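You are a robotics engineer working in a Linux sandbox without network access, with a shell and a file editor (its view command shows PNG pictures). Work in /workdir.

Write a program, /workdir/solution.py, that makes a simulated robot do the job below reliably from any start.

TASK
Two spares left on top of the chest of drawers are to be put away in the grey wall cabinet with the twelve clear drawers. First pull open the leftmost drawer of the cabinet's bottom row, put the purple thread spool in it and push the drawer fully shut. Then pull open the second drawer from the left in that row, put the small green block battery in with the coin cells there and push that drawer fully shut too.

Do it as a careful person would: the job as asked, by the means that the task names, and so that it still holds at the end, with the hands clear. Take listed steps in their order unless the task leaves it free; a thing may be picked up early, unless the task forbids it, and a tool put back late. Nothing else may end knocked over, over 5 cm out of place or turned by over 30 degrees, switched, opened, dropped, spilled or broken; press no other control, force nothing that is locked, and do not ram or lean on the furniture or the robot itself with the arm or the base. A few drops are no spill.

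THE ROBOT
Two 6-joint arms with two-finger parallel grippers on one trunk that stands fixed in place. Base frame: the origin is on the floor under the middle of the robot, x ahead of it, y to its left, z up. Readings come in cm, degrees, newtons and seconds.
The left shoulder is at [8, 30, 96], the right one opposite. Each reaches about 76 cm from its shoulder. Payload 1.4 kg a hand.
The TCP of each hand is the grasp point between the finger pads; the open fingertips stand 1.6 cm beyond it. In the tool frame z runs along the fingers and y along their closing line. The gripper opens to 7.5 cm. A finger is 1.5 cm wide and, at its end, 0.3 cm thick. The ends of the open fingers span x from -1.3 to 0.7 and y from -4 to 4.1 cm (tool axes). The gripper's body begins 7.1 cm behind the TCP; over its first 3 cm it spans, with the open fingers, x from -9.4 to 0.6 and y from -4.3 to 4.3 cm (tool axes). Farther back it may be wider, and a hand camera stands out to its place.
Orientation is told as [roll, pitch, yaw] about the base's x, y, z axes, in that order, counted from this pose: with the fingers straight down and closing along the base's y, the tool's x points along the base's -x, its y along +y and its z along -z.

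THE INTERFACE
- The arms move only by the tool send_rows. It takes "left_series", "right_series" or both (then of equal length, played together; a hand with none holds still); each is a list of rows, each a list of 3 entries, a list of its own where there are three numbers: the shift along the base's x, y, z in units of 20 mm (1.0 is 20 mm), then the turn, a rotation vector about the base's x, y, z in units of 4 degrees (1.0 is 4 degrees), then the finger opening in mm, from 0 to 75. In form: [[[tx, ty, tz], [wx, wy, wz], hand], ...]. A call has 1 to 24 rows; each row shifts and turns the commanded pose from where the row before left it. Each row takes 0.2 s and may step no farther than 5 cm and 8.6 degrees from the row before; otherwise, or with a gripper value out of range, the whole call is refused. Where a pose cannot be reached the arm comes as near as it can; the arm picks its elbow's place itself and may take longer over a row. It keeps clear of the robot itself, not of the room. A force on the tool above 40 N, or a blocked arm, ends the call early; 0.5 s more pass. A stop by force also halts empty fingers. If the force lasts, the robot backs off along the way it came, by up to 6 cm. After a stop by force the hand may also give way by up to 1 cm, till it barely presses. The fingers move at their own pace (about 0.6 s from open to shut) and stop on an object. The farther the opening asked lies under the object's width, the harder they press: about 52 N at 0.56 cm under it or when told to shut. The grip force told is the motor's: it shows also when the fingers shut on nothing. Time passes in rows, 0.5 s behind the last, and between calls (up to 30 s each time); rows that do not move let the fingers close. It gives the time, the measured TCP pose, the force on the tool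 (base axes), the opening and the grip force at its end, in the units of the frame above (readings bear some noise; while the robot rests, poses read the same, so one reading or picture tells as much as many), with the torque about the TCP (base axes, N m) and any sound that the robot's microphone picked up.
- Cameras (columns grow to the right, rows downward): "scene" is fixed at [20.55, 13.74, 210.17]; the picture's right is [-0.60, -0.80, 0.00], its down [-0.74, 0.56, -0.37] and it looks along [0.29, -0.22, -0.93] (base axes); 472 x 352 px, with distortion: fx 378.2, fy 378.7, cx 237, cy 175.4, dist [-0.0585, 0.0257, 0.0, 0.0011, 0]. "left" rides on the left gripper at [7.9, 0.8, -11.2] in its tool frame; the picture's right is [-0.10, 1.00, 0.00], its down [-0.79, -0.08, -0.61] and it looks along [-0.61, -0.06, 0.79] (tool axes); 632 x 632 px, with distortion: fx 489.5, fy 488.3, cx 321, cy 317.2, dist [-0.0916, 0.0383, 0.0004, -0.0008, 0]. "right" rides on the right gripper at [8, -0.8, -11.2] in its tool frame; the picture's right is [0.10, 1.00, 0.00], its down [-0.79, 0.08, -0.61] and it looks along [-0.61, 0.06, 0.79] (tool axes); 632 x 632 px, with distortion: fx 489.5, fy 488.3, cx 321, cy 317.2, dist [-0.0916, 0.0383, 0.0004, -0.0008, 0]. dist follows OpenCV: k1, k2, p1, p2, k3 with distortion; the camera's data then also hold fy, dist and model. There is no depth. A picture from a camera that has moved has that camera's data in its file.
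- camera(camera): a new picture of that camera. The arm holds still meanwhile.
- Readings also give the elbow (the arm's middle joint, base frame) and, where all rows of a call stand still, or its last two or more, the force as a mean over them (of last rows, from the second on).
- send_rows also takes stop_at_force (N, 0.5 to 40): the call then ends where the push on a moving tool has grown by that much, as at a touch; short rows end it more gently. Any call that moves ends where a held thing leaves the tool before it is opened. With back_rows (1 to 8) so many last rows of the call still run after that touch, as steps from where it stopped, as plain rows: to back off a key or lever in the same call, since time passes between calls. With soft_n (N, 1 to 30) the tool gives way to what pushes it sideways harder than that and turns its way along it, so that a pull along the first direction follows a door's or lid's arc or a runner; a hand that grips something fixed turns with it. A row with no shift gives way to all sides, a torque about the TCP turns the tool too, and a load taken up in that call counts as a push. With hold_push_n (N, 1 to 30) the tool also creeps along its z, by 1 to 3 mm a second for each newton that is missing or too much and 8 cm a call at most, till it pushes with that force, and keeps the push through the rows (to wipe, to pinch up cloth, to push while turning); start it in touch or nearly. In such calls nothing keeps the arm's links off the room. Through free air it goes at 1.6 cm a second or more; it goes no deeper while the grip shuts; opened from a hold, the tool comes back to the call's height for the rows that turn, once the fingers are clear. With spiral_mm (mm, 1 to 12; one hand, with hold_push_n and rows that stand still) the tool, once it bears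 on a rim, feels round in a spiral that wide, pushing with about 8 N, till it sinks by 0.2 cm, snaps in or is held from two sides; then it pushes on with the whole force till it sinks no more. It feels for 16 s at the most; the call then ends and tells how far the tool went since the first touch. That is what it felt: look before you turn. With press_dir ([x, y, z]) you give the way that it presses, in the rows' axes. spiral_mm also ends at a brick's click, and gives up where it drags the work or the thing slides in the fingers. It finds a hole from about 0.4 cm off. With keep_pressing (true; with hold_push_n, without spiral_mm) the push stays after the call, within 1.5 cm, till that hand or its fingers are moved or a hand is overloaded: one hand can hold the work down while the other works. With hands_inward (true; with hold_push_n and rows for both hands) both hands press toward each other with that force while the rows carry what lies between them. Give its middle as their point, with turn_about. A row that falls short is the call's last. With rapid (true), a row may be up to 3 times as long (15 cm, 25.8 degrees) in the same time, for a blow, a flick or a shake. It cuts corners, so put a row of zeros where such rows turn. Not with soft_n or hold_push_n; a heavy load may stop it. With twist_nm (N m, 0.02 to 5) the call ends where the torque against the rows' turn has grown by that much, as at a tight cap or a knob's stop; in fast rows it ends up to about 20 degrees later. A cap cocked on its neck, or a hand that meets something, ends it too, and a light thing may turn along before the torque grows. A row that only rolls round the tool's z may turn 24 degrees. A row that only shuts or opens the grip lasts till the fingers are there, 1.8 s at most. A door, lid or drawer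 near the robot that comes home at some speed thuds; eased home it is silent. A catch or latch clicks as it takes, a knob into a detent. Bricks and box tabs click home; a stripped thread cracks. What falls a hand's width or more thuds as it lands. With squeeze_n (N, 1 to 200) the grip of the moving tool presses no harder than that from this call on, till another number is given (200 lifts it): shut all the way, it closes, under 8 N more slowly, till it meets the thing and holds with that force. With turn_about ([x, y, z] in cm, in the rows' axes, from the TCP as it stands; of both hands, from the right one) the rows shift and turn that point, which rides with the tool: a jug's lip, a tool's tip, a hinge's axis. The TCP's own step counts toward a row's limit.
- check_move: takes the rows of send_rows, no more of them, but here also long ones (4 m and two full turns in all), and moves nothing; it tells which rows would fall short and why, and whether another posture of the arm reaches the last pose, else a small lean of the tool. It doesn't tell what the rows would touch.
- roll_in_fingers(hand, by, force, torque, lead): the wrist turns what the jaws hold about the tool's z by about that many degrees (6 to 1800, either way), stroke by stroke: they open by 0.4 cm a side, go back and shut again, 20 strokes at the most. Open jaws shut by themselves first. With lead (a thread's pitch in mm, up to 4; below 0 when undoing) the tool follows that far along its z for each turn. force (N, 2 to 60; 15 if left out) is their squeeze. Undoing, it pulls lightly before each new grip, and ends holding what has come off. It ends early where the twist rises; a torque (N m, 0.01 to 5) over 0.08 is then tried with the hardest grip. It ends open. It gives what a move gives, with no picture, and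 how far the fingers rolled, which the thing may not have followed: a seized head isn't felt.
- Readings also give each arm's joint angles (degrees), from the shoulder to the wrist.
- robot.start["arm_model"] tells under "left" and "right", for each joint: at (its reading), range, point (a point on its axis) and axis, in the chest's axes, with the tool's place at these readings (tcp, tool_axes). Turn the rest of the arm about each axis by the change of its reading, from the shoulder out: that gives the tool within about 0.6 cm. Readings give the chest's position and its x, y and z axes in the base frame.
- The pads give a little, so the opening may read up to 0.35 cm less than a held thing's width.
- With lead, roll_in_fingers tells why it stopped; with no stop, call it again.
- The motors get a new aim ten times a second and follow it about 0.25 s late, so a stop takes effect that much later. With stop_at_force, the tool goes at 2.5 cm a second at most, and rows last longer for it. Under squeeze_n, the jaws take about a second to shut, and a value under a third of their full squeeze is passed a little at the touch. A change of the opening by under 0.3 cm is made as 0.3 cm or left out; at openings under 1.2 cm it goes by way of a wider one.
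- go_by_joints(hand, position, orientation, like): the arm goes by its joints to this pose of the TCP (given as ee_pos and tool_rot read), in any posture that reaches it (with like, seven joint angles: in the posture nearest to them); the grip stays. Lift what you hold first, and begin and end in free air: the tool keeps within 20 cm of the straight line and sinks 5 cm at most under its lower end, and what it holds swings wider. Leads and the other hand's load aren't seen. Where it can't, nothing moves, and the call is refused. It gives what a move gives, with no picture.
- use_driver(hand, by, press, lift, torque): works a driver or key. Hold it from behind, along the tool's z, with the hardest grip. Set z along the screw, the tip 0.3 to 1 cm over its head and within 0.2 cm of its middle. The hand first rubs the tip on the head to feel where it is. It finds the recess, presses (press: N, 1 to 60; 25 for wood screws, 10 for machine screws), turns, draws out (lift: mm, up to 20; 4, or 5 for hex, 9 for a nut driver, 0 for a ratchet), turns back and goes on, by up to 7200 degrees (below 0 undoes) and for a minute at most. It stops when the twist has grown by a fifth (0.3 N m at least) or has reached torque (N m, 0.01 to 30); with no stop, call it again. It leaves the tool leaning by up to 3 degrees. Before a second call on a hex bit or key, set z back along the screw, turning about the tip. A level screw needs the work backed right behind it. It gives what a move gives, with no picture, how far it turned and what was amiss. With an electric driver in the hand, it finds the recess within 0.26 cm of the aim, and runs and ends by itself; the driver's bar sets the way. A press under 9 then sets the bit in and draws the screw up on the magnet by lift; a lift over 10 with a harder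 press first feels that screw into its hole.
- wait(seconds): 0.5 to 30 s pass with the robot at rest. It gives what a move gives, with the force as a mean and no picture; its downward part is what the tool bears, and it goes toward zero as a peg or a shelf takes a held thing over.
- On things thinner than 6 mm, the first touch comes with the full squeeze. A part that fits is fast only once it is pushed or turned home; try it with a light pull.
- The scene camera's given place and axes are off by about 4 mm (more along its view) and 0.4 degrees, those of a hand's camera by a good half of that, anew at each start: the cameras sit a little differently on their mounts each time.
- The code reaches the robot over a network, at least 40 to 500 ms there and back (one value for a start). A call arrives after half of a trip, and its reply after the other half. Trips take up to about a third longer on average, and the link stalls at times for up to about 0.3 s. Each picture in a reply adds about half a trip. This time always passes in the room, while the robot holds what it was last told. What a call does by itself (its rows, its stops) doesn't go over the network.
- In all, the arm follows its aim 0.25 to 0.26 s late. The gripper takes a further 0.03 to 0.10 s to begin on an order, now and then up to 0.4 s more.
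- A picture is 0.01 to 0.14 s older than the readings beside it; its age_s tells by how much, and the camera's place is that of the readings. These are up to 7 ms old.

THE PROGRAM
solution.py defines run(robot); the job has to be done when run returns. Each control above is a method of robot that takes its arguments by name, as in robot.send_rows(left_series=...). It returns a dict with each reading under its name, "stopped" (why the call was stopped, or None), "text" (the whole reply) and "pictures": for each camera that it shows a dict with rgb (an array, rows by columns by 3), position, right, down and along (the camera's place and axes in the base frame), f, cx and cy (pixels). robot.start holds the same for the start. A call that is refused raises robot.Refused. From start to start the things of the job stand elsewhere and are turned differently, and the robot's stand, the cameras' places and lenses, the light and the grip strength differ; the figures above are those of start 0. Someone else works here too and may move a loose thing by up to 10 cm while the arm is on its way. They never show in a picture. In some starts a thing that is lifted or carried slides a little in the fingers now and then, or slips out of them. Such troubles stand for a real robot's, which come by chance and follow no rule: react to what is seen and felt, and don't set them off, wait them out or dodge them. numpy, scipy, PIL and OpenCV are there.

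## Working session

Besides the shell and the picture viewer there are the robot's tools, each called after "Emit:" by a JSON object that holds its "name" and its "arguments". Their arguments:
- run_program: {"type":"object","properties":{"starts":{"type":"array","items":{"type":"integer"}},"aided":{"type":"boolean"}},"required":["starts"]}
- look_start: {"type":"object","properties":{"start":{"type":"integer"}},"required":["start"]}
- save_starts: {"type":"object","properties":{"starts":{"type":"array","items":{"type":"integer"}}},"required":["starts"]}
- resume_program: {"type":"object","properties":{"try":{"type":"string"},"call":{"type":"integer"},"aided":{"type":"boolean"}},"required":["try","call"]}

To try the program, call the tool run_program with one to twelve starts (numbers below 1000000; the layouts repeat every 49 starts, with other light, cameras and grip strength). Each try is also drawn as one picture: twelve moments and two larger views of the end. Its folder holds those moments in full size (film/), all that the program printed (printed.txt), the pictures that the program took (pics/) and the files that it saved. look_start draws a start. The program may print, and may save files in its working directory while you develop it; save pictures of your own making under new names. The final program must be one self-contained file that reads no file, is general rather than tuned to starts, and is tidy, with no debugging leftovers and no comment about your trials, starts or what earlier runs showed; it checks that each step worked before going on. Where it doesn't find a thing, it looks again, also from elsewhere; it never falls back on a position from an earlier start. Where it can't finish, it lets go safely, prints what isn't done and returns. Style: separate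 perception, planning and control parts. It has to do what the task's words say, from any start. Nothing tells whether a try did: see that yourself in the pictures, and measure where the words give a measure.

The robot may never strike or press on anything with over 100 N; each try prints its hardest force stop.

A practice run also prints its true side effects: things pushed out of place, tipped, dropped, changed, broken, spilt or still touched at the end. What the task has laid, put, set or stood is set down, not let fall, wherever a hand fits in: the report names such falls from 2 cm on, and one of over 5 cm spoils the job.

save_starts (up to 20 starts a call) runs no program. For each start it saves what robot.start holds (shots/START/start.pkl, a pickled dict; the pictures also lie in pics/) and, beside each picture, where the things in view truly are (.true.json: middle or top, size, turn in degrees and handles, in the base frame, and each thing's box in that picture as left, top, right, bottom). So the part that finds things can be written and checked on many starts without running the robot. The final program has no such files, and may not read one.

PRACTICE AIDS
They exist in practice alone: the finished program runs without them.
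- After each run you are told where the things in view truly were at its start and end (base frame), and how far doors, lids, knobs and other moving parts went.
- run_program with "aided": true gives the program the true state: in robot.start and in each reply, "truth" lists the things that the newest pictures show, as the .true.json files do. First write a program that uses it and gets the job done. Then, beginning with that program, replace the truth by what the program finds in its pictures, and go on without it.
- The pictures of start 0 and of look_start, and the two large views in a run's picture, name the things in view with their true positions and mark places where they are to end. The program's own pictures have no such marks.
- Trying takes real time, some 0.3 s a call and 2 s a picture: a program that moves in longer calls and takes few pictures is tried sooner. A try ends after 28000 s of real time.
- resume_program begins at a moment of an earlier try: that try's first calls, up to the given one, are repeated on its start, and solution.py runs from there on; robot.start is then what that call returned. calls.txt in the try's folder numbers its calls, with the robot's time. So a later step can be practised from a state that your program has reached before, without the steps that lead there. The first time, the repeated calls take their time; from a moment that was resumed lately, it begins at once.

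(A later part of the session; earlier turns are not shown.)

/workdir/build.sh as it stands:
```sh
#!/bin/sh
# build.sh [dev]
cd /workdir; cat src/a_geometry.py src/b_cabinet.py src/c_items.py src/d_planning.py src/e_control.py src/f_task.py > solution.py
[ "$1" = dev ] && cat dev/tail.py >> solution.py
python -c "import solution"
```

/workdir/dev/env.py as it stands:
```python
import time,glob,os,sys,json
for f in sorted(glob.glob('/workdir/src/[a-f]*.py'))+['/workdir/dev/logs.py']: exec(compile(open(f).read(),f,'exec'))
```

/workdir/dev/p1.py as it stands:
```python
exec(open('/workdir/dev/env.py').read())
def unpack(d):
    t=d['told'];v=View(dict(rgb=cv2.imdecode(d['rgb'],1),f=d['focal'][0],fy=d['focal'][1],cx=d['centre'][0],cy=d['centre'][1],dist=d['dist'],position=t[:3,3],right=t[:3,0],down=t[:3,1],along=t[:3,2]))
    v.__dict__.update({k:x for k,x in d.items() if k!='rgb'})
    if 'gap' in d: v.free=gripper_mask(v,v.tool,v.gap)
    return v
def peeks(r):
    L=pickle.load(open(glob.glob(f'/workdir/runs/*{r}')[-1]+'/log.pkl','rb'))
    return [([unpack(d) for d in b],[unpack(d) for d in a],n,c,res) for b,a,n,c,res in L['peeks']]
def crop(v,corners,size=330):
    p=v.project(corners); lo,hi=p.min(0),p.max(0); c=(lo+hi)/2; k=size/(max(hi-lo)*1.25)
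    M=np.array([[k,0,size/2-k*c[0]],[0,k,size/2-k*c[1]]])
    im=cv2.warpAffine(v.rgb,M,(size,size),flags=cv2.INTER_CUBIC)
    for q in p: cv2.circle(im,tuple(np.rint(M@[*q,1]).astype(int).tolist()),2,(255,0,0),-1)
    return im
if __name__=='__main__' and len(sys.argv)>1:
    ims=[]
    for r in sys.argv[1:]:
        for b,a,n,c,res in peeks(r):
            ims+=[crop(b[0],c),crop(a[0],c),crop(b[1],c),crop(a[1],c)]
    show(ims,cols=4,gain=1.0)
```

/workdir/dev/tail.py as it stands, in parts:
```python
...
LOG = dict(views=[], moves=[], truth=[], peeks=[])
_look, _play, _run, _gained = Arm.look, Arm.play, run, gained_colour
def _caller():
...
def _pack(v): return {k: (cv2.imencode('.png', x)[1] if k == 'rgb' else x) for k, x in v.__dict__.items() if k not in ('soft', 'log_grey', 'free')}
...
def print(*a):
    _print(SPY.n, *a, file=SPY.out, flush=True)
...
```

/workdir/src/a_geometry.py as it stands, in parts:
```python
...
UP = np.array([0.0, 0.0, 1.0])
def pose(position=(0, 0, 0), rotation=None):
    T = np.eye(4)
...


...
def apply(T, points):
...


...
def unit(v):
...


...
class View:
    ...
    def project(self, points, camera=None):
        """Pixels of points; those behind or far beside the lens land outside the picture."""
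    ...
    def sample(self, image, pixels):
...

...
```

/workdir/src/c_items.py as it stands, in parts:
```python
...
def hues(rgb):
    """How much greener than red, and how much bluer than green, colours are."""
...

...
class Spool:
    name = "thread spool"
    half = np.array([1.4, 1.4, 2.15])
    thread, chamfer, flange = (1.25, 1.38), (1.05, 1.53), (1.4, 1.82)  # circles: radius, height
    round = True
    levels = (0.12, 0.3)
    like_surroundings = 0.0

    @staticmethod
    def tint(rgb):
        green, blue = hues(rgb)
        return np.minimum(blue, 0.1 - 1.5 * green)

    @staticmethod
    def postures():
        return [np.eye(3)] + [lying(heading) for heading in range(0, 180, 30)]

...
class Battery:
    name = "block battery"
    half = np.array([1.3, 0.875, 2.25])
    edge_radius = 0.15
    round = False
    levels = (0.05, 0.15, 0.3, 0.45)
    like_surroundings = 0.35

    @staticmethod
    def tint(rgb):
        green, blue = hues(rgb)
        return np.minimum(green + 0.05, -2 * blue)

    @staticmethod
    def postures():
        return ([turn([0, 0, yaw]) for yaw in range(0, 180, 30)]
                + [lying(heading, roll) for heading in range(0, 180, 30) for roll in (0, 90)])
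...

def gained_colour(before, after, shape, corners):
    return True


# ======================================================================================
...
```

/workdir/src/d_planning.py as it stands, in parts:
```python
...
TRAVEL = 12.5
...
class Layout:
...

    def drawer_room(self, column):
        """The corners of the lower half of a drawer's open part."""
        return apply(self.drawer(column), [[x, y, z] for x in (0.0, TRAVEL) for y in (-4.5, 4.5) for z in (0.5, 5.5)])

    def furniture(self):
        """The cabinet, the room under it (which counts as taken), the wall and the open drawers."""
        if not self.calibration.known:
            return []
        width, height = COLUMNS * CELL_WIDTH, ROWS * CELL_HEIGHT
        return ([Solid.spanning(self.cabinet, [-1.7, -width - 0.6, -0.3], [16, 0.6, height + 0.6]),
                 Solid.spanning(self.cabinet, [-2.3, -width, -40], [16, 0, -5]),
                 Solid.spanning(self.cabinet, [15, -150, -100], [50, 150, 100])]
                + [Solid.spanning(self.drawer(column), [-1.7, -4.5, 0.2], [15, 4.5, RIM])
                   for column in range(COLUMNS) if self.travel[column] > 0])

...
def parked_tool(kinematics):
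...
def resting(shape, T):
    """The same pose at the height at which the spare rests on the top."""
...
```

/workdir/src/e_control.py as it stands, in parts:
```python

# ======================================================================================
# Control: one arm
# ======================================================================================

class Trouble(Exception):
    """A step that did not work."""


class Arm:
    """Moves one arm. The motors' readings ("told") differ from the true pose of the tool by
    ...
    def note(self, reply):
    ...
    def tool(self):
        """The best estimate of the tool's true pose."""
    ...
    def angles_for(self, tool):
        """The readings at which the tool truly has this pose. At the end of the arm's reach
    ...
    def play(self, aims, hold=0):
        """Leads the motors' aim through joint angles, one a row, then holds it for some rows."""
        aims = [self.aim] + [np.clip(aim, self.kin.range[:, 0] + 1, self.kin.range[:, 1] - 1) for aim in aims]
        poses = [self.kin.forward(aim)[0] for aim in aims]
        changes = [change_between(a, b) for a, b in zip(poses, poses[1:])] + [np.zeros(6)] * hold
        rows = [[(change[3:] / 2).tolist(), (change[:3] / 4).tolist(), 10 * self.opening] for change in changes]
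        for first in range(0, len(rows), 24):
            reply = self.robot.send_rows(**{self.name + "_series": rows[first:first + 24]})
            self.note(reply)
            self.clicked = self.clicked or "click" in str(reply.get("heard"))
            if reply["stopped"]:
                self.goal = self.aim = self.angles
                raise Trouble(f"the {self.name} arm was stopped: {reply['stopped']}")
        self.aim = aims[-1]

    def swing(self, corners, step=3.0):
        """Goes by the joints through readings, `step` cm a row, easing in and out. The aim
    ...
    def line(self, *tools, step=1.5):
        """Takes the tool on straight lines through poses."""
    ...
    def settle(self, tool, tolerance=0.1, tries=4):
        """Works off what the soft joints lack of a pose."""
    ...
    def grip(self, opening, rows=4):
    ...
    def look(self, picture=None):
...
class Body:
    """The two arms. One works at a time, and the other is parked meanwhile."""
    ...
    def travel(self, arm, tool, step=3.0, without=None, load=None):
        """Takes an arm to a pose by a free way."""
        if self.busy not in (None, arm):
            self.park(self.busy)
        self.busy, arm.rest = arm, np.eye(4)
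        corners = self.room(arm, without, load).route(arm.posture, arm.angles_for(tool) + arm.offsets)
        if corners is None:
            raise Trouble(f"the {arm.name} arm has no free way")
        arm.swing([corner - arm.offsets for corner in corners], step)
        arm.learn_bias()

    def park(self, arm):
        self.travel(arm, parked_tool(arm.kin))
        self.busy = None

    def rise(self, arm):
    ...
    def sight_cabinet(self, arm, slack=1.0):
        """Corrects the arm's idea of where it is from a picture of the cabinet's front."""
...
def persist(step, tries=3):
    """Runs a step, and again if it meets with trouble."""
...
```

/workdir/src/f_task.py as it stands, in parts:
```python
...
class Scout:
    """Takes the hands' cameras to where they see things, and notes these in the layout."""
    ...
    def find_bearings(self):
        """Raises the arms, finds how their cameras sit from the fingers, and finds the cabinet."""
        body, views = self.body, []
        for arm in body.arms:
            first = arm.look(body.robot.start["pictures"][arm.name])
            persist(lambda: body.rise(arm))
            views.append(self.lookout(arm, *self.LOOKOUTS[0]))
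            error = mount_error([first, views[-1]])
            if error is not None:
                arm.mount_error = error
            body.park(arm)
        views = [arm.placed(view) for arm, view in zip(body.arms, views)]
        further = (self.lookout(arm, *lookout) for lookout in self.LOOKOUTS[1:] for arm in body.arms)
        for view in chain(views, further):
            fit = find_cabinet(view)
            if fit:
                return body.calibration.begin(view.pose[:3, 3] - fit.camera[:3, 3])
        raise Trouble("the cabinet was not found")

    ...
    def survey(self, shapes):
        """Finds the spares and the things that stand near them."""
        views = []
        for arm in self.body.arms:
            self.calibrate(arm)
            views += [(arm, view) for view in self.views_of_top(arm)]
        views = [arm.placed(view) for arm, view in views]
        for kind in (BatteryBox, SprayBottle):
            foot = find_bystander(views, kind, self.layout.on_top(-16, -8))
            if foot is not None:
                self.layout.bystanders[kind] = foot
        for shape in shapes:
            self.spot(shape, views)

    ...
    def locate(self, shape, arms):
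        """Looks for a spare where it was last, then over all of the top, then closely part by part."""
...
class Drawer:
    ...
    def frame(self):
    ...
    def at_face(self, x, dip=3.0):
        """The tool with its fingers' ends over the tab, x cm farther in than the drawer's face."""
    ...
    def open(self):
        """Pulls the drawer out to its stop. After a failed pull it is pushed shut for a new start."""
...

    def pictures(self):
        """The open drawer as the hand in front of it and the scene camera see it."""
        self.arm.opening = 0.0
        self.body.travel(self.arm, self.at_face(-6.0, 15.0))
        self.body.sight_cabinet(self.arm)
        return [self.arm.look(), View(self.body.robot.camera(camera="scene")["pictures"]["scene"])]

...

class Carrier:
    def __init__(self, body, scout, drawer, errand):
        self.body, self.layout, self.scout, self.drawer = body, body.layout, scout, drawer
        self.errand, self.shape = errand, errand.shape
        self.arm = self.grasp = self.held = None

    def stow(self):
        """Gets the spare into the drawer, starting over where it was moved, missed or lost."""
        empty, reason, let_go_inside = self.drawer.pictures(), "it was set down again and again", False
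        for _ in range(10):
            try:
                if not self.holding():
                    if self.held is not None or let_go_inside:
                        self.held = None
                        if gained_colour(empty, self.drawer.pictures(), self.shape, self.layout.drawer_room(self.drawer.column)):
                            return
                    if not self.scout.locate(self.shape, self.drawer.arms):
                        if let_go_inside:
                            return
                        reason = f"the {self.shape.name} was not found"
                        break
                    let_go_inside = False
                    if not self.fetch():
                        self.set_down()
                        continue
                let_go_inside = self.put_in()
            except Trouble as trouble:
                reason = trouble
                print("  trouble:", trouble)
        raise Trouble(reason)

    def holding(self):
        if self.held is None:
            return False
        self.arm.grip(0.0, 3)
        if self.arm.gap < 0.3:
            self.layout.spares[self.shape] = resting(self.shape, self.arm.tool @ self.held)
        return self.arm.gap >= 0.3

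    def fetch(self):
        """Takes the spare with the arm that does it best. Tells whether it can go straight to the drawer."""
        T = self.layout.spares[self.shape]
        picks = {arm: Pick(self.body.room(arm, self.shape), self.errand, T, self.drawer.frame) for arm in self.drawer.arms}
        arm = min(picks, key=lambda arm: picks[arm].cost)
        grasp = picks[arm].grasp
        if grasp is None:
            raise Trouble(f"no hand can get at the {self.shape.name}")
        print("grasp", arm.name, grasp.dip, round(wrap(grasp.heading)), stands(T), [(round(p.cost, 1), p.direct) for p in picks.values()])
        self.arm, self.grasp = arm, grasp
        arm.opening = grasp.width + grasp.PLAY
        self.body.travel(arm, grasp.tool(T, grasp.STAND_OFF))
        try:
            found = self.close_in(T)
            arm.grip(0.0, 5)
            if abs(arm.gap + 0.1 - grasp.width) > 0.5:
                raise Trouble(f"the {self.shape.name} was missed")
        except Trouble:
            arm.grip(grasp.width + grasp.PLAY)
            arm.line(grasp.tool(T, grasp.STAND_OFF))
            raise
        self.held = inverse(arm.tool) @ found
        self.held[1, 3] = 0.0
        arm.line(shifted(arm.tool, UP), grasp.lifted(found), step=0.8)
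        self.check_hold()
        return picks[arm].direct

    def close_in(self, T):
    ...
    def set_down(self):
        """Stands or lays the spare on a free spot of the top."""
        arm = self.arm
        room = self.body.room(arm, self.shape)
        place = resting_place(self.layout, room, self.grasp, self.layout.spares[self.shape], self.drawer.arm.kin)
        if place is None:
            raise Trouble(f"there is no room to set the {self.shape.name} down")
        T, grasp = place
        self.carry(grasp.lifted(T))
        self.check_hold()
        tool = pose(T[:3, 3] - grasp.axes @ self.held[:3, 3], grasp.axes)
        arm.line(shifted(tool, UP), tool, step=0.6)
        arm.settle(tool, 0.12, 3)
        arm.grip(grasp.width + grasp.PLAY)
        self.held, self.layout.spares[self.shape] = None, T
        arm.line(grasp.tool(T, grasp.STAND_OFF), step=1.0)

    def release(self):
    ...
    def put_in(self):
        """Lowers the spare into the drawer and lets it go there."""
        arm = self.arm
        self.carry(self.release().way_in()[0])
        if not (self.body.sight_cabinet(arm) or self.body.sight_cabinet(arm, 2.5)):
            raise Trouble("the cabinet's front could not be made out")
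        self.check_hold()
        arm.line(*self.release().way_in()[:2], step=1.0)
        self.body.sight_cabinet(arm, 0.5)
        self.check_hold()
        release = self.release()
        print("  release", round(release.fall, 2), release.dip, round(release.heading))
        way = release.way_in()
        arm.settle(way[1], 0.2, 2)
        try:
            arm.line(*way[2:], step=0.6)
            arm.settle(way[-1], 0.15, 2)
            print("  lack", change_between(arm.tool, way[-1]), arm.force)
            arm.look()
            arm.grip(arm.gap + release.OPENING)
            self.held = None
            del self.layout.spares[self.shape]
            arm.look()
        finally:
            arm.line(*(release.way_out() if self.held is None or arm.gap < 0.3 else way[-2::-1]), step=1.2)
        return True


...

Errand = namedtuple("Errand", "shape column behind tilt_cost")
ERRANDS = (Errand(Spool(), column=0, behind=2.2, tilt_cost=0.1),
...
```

View /workdir/dev/z.png

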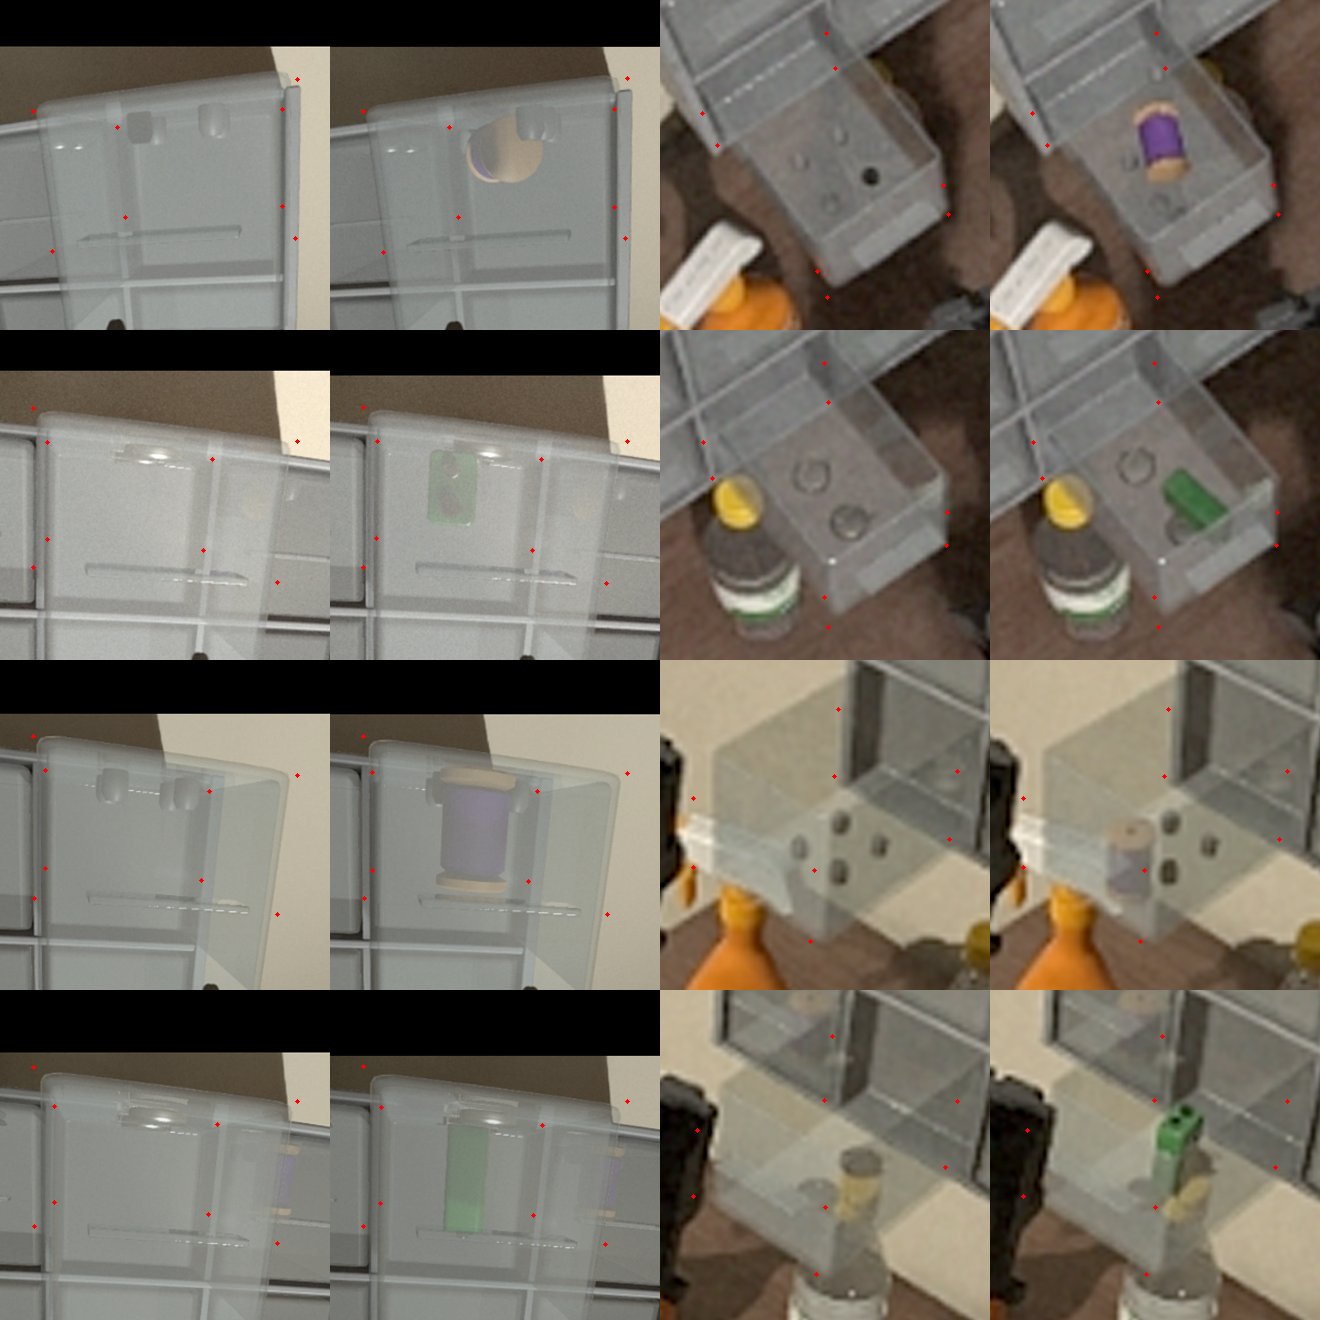

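```bash
cd /workdir && python dev/p1.py 012_start6 012_start13
```

```text
(no output)
```

View /workdir/dev/z.png

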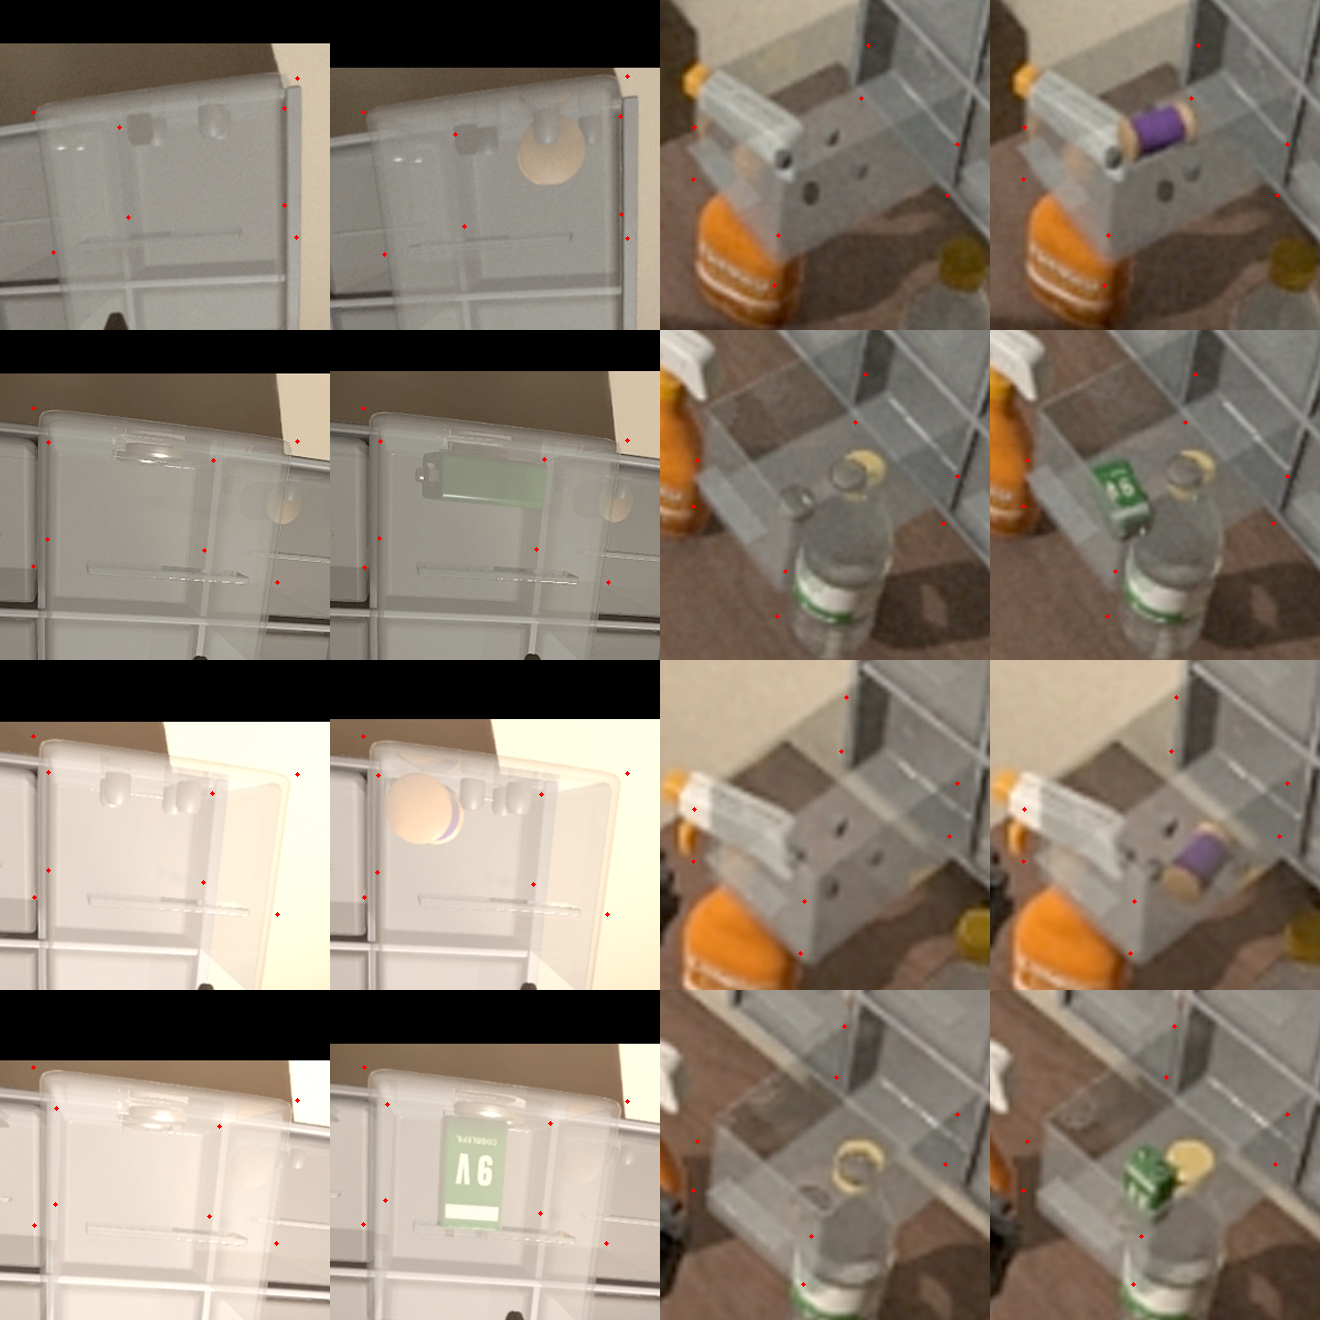

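```bash
cd /workdir && cat > dev/p2.py <<'E'
__name__='x'
exec(open('/workdir/dev/p1.py').read())
def front(view, drawer):
    y, z = np.meshgrid(np.arange(-4.0, 4.0, 0.1), np.arange(1.0, 6.0, 0.1))
    pixels = view.project(apply(drawer, np.stack([0 * y, y, z], -1)))
    green = view.sample(hues(cv2.GaussianBlur(view.soft, (0, 0), 2.5))[0], pixels)
    return green - np.median(green)
ims=[]
for r in sys.argv[1:]:
    for b,a,n,c,res in peeks(r):
        s=1 if 'batt' in n else -1
        ex=unit(c[4]-c[0]); ey=unit(c[2]-c[0]); D=pose((c[0]+c[2])/2-0.5*UP,np.column_stack([ex,ey,UP]))
        B,A=s*front(b[0],D),s*front(a[0],D)
        g=A-ndimage.maximum_filter(B,7); g2=B-ndimage.maximum_filter(A,7)
        print(r,n,[round((g>t).sum()*0.01,2) for t in (0.02,0.03,0.05,0.08,0.12)],'reverse',[round((g2>t).sum()*0.01,2) for t in (0.02,0.03,0.05,0.08,0.12)])
        ims.append(np.hstack([np.clip(128+600*x[::-1,::-1],0,255) for x in (B,A,g)]))
cv2.imwrite('dev/z.png',cv2.resize(np.vstack(ims),None,fx=2.5,fy=2.5))
E
python dev/p2.py 012_start0 012_start4 012_start6 012_start13
```

```text
012_start0 thread spool [np.float64(4.81), np.float64(4.34), np.float64(3.57), np.float64(2.7), np.float64(0.9)] reverse [np.float64(0.0), np.float64(0.0), np.float64(0.0), np.float64(0.0), np.float64(0.0)]
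012_start0 block battery [np.float64(3.07), np.float64(2.57), np.float64(1.33), np.float64(0.19), np.float64(0.0)] reverse [np.float64(0.0), np.float64(0.0), np.float64(0.0), np.float64(0.0), np.float64(0.0)]
012_start4 thread spool [np.float64(9.53), np.float64(8.38), np.float64(4.01), np.float64(1.0), np.float64(0.0)] reverse [np.float64(0.0), np.float64(0.0), np.float64(0.0), np.float64(0.0), np.float64(0.0)]
012_start4 block battery [np.float64(5.32), np.float64(5.15), np.float64(4.66), np.float64(3.91), np.float64(1.33)] reverse [np.float64(0.0), np.float64(0.0), np.float64(0.0), np.float64(0.0), np.float64(0.0)]
012_start6 thread spool [np.float64(4.08), np.float64(3.75), np.float64(3.29), np.float64(2.65), np.float64(0.0)] reverse [np.float64(0.0), np.float64(0.0), np.float64(0.0), np.float64(0.0), np.float64(0.0)]
012_start6 block battery [np.float64(5.57), np.float64(5.31), np.float64(4.6), np.float64(0.92), np.float64(0.0)] reverse [np.float64(0.0), np.float64(0.0), np.float64(0.0), np.float64(0.0), np.float64(0.0)]
012_start13 thread spool [np.float64(5.21), np.float64(4.15), np.float64(3.46), np.float64(2.2), np.float64(0.0)] reverse [np.float64(0.0), np.float64(0.0), np.float64(0.0), np.float64(0.0), np.float64(0.0)]
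012_start13 block battery [np.float64(8.14), np.float64(7.65), np.float64(6.97), np.float64(4.49), np.float64(1.16)] reverse [np.float64(0.06), np.float64(0.02), np.float64(0.0), np.float64(0.0), np.float64(0.0)][ WARN:0@0.940] global loadsave.cpp:1063 imwrite_ Unsupported depth image for selected encoder is fallbacked to CV_8U.
```

View /workdir/dev/z.png

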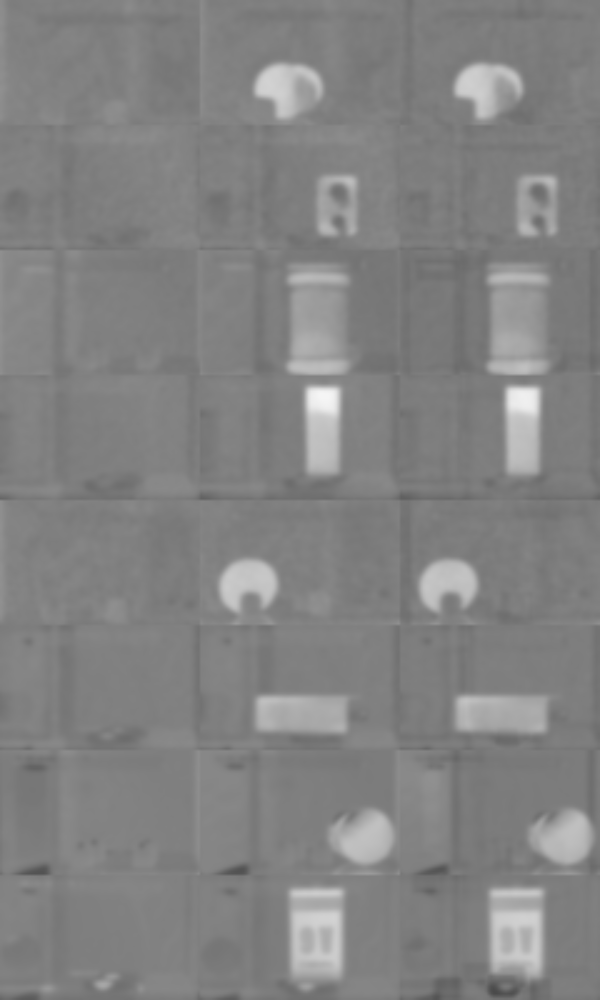

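```bash
cd /workdir && python - <<'E'
import re
def sub(path, old, new):
    s=open(path).read(); assert s.count(old)==1,(path,old,s.count(old)); open(path,'w').write(s.replace(old,new))
c='src/c_items.py'
sub(c,'''def gained_colour(before, after, shape, corners):
    return True
''','''def front_greenness(view, drawer):
    """How much greener than usual each square millimetre of a drawer's clear front looks."""
    y, z = np.meshgrid(np.arange(-4.0, 4.0, 0.1), np.arange(1.0, 6.0, 0.1))
    pixels = view.project(apply(drawer, np.stack([np.zeros_like(y), y, z], -1)))
    green = view.sample(hues(cv2.GaussianBlur(view.soft, (0, 0), 2.5))[0], pixels)
    return green - np.median(green)


def has_arrived(shape, before, after):
    """Whether the spare's colours have appeared behind a drawer's front."""
    gain = shape.greenness * after - ndimage.maximum_filter(shape.greenness * before, 7)
    return np.sum(gain > 0.03) > 60
''')
sub(c,'''    like_surroundings = 0.0
''','''    like_surroundings = 0.0
    greenness = -1
''')
sub(c,'''    like_surroundings = 0.35
''','''    like_surroundings = 0.35
    greenness = 1
''')
d='src/d_planning.py'
s=open(d).read(); i=s.index('    def drawer_room'); j=s.index('    def furniture'); open(d,'w').write(s[:i]+s[j:])
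e='src/e_control.py'
sub(e,'''class Trouble(Exception):
    """A step that did not work."""
''','''class Failure(Exception):
    """A step that cannot be done."""


class Trouble(Failure):
    """A step that did not work, and may be tried again."""
''')
sub(e,'''            reply = self.robot.send_rows(**{self.name + "_series": rows[first:first + 24]})
            self.note(reply)
            self.clicked = self.clicked or "click" in str(reply.get("heard"))
            if reply["stopped"]:
                self.goal = self.aim = self.angles
                raise Trouble(f"the {self.name} arm was stopped: {reply['stopped']}")
        self.aim = aims[-1]
''','''            stop = self.send(rows[first:first + 24])
            if stop:
                self.goal, self.aim = self.angles, self.angles + self.bias
                raise Trouble(f"the {self.name} arm was stopped: {stop}")
        self.aim = aims[-1]

    def send(self, rows):
        """Gives the reason if the rows were stopped or refused."""
        try:
            reply = self.robot.send_rows(**{self.name + "_series": rows})
        except self.robot.Refused as refusal:
            return str(refusal) or "refused"
        self.note(reply)
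        self.clicked = self.clicked or "click" in str(reply.get("heard"))
        return reply["stopped"]
''')
sub(e,'''        if self.busy not in (None, arm):
            self.park(self.busy)
        self.busy''','''        if self.busy is not arm:
            self.park()
        self.busy''')
sub(e,'''    def park(self, arm):
        self.travel(arm, parked_tool(arm.kin))
        self.busy = None
''','''    def park(self):
        """Takes the arm that has been at work out of the way."""
        if self.busy is not None:
            self.travel(self.busy, parked_tool(self.busy.kin))
            self.busy = None
''')
f='src/f_task.py'
sub(f,'''            body.park(arm)
''','''            persist(body.park)
''')
sub(f,'''        raise Trouble("the cabinet was not found")''','''        raise Failure("the cabinet was not found")''')
sub(f,'''        """Finds the spares and the things that stand near them."""
        views = []
''','''        """Finds the cabinet, the spares and the things that stand near them."""
        self.find_bearings()
        views = []
''')
s=open(f).read()
i=s.index('    def pictures(self):'); j=s.index('# ======================================================================================\n# Control: a spare')
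s=s[:i]+'''    def front(self):
        """The colours that show through the open drawer's front."""
        self.arm.opening = 0.0
        self.body.travel(self.arm, self.at_face(-6.0, 15.0))
        self.body.sight_cabinet(self.arm)
        return front_greenness(self.arm.look(), self.frame)

    def shut(self):
        if self.layout.travel[self.column] > 0:
            persist(self.push)

    def push(self):
        """Pushes the drawer home with the closed fingers, until its catch takes."""
        arm = self.arm
        arm.opening = 0.0
        self.body.travel(arm, self.at_face(-5.0))
        self.body.sight_cabinet(arm)
        arm.line(self.at_face(-2.2))
        arm.settle(self.at_face(-2.2), 0.2, 2)
        arm.clicked = False
        try:
            arm.line(self.at_face(TRAVEL - 2.0), step=0.8)
            if not any(self.press_home(beyond) for beyond in (0.8, 1.5, 2.2, 2.9)):
                raise Trouble("the drawer did not go home")
            self.layout.travel[self.column] = 0.0
        finally:
            arm.line(arm.tool @ pose([0, 0, -7.0]))

    def press_home(self, beyond):
        """Aims the fingers `beyond` the shut drawer's face, and tells whether the drawer is home:
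        flush with the cabinet, and either heard to click or firmly pressed."""
        arm = self.arm
        arm.swing([arm.angles_for(self.at_face(TRAVEL + beyond))], 0.3)
        self.body.sight_cabinet(arm)
        lacking = (self.at_face(TRAVEL) - arm.tool)[:3, 3] @ self.frame[:3, 0]
        print("  shut", round(lacking, 2), arm.clicked, arm.force)
        return lacking < 0.5 if arm.clicked else lacking < 0.2 and beyond > 2


'''+s[j:]
i=s.index('class Carrier:'); j=s.index('    def fetch(self):')
s=s[:i]+'''class Carrier:
    MOST_STEPS = 20

    def __init__(self, body, scout, drawer, errand):
        self.body, self.layout, self.scout, self.drawer = body, body.layout, scout, drawer
        self.errand, self.shape = errand, errand.shape
        self.arm = self.grasp = self.held = None
        self.carried = False

    def stow(self):
        """Gets the spare into the drawer, starting over where it was moved, missed or lost."""
        empty, reason = persist(self.drawer.front), "no grasp would do"
        for _ in range(self.MOST_STEPS):
            try:
                if self.holding():
                    self.put_in()
                elif self.carried and has_arrived(self.shape, empty, self.drawer.front()):
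                    return
                elif self.scout.locate(self.shape, self.drawer.arms):
                    self.fetch()
                else:
                    raise Failure(f"the {self.shape.name} is seen neither on the top nor in the drawer")
            except Trouble as trouble:
                reason = trouble
                print("  trouble:", trouble)
        raise Failure(reason)

    def holding(self):
        """Whether the spare is in the hand. One that was lost is first looked for under the hand."""
        if self.held is not None:
            self.arm.grip(0.0, 3)
            if self.arm.gap < 0.3:
                self.layout.spares[self.shape] = resting(self.shape, self.arm.tool @ self.held)
                self.held = None
        return self.held is not None

'''+s[j:]
i=s.index('Errand = namedtuple')
s=s[:i]+'''Errand = namedtuple("Errand", "shape drawer column behind tilt_cost")
ERRANDS = (Errand(Spool(), "leftmost bottom drawer", column=0, behind=2.2, tilt_cost=0.1),
           Errand(Battery(), "second bottom drawer", column=1, behind=6.4, tilt_cost=0.02))


def carried_out(what, *steps):
    """Runs steps in turn and tells whether all of them worked. If not, prints what is not done."""
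    try:
        for step in steps:
            step()
    except Failure as failure:
        print(f"Not done: {what}, because {failure}.")
        return False
    return True


def put_away(body, scout, errand):
    """Does an errand as far as it goes. Tells whether the hands are empty and the drawer is shut."""
    drawer = Drawer(body, errand.column)
    carrier = Carrier(body, scout, drawer, errand)
    carried_out(f"putting the {errand.shape.name} into the {errand.drawer}", drawer.open, carrier.stow)
    return carried_out(f"shutting the {errand.drawer}", lambda: persist(carrier.free_hand), drawer.shut)


def run(robot):
    body = Body(robot)
    scout = Scout(body)
    ready = carried_out("looking round", lambda: scout.survey([errand.shape for errand in ERRANDS]))
    for errand in ERRANDS:
        if ready:
            ready = put_away(body, scout, errand)
        else:
            print(f"Not done: putting the {errand.shape.name} into the {errand.drawer}.")
    carried_out("taking the hands clear", lambda: persist(body.park))
'''
open(f,'w').write(s)
sub(f,'''        """Takes the spare with the arm that does it best. Tells whether it can go straight to the drawer."""
        T = self.layout.spares[self.shape]
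''','''        """Takes the spare with the arm that does it best. If that grasp won't do for the drawer,
        the spare is moved to a better place on the top."""
        T, self.carried = self.layout.spares[self.shape], False
''')
sub(f,'''        self.held[1, 3] = 0.0
''','''        self.held[1, 3], self.carried = 0.0, True
''')
sub(f,'''        return picks[arm].direct
''','''        if not picks[arm].direct:
            self.set_down()
''')
sub(f,'''        self.held, self.layout.spares[self.shape] = None, T
        arm.line(grasp.tool(T, grasp.STAND_OFF), step=1.0)
''','''        self.held, self.carried, self.layout.spares[self.shape] = None, False, T
        arm.line(grasp.tool(T, grasp.STAND_OFF), step=1.0)

    def free_hand(self):
        if self.holding():
            self.set_down()
''')
sub(f,'''way[-2::-1]), step=1.2)
        return True
''','''way[-2::-1]), step=1.2)
''')
t='dev/tail.py'
sub(t,"_look, _play, _run, _gained = Arm.look, Arm.play, run, gained_colour","_look, _play, _run, _gained = Arm.look, Arm.play, run, has_arrived")
sub(t,'''def gained_colour(before, after, shape, corners):
    r = _gained(before, after, shape, corners)
    LOG['peeks'].append(([_pack(v) for v in before], [_pack(v) for v in after], shape.name, corners, r)); return r
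''','''def has_arrived(shape, before, after):
    r = _gained(shape, before, after)
    n = np.sum(shape.greenness * after - ndimage.maximum_filter(shape.greenness * before, 7) > 0.03)
    print('  arrived' if n > 120 else '!! arrived', n)
    LOG['peeks'].append((before, after, shape.name, r)); return r
''')
sub(f,"[(round(p.cost, 1), p.direct) for p in picks.values()]","*[f'{p.cost:.1f}{\"\" if p.direct else \"*\"}' for p in picks.values()]")
E
./build.sh dev && echo ok
```

```text
ok
```

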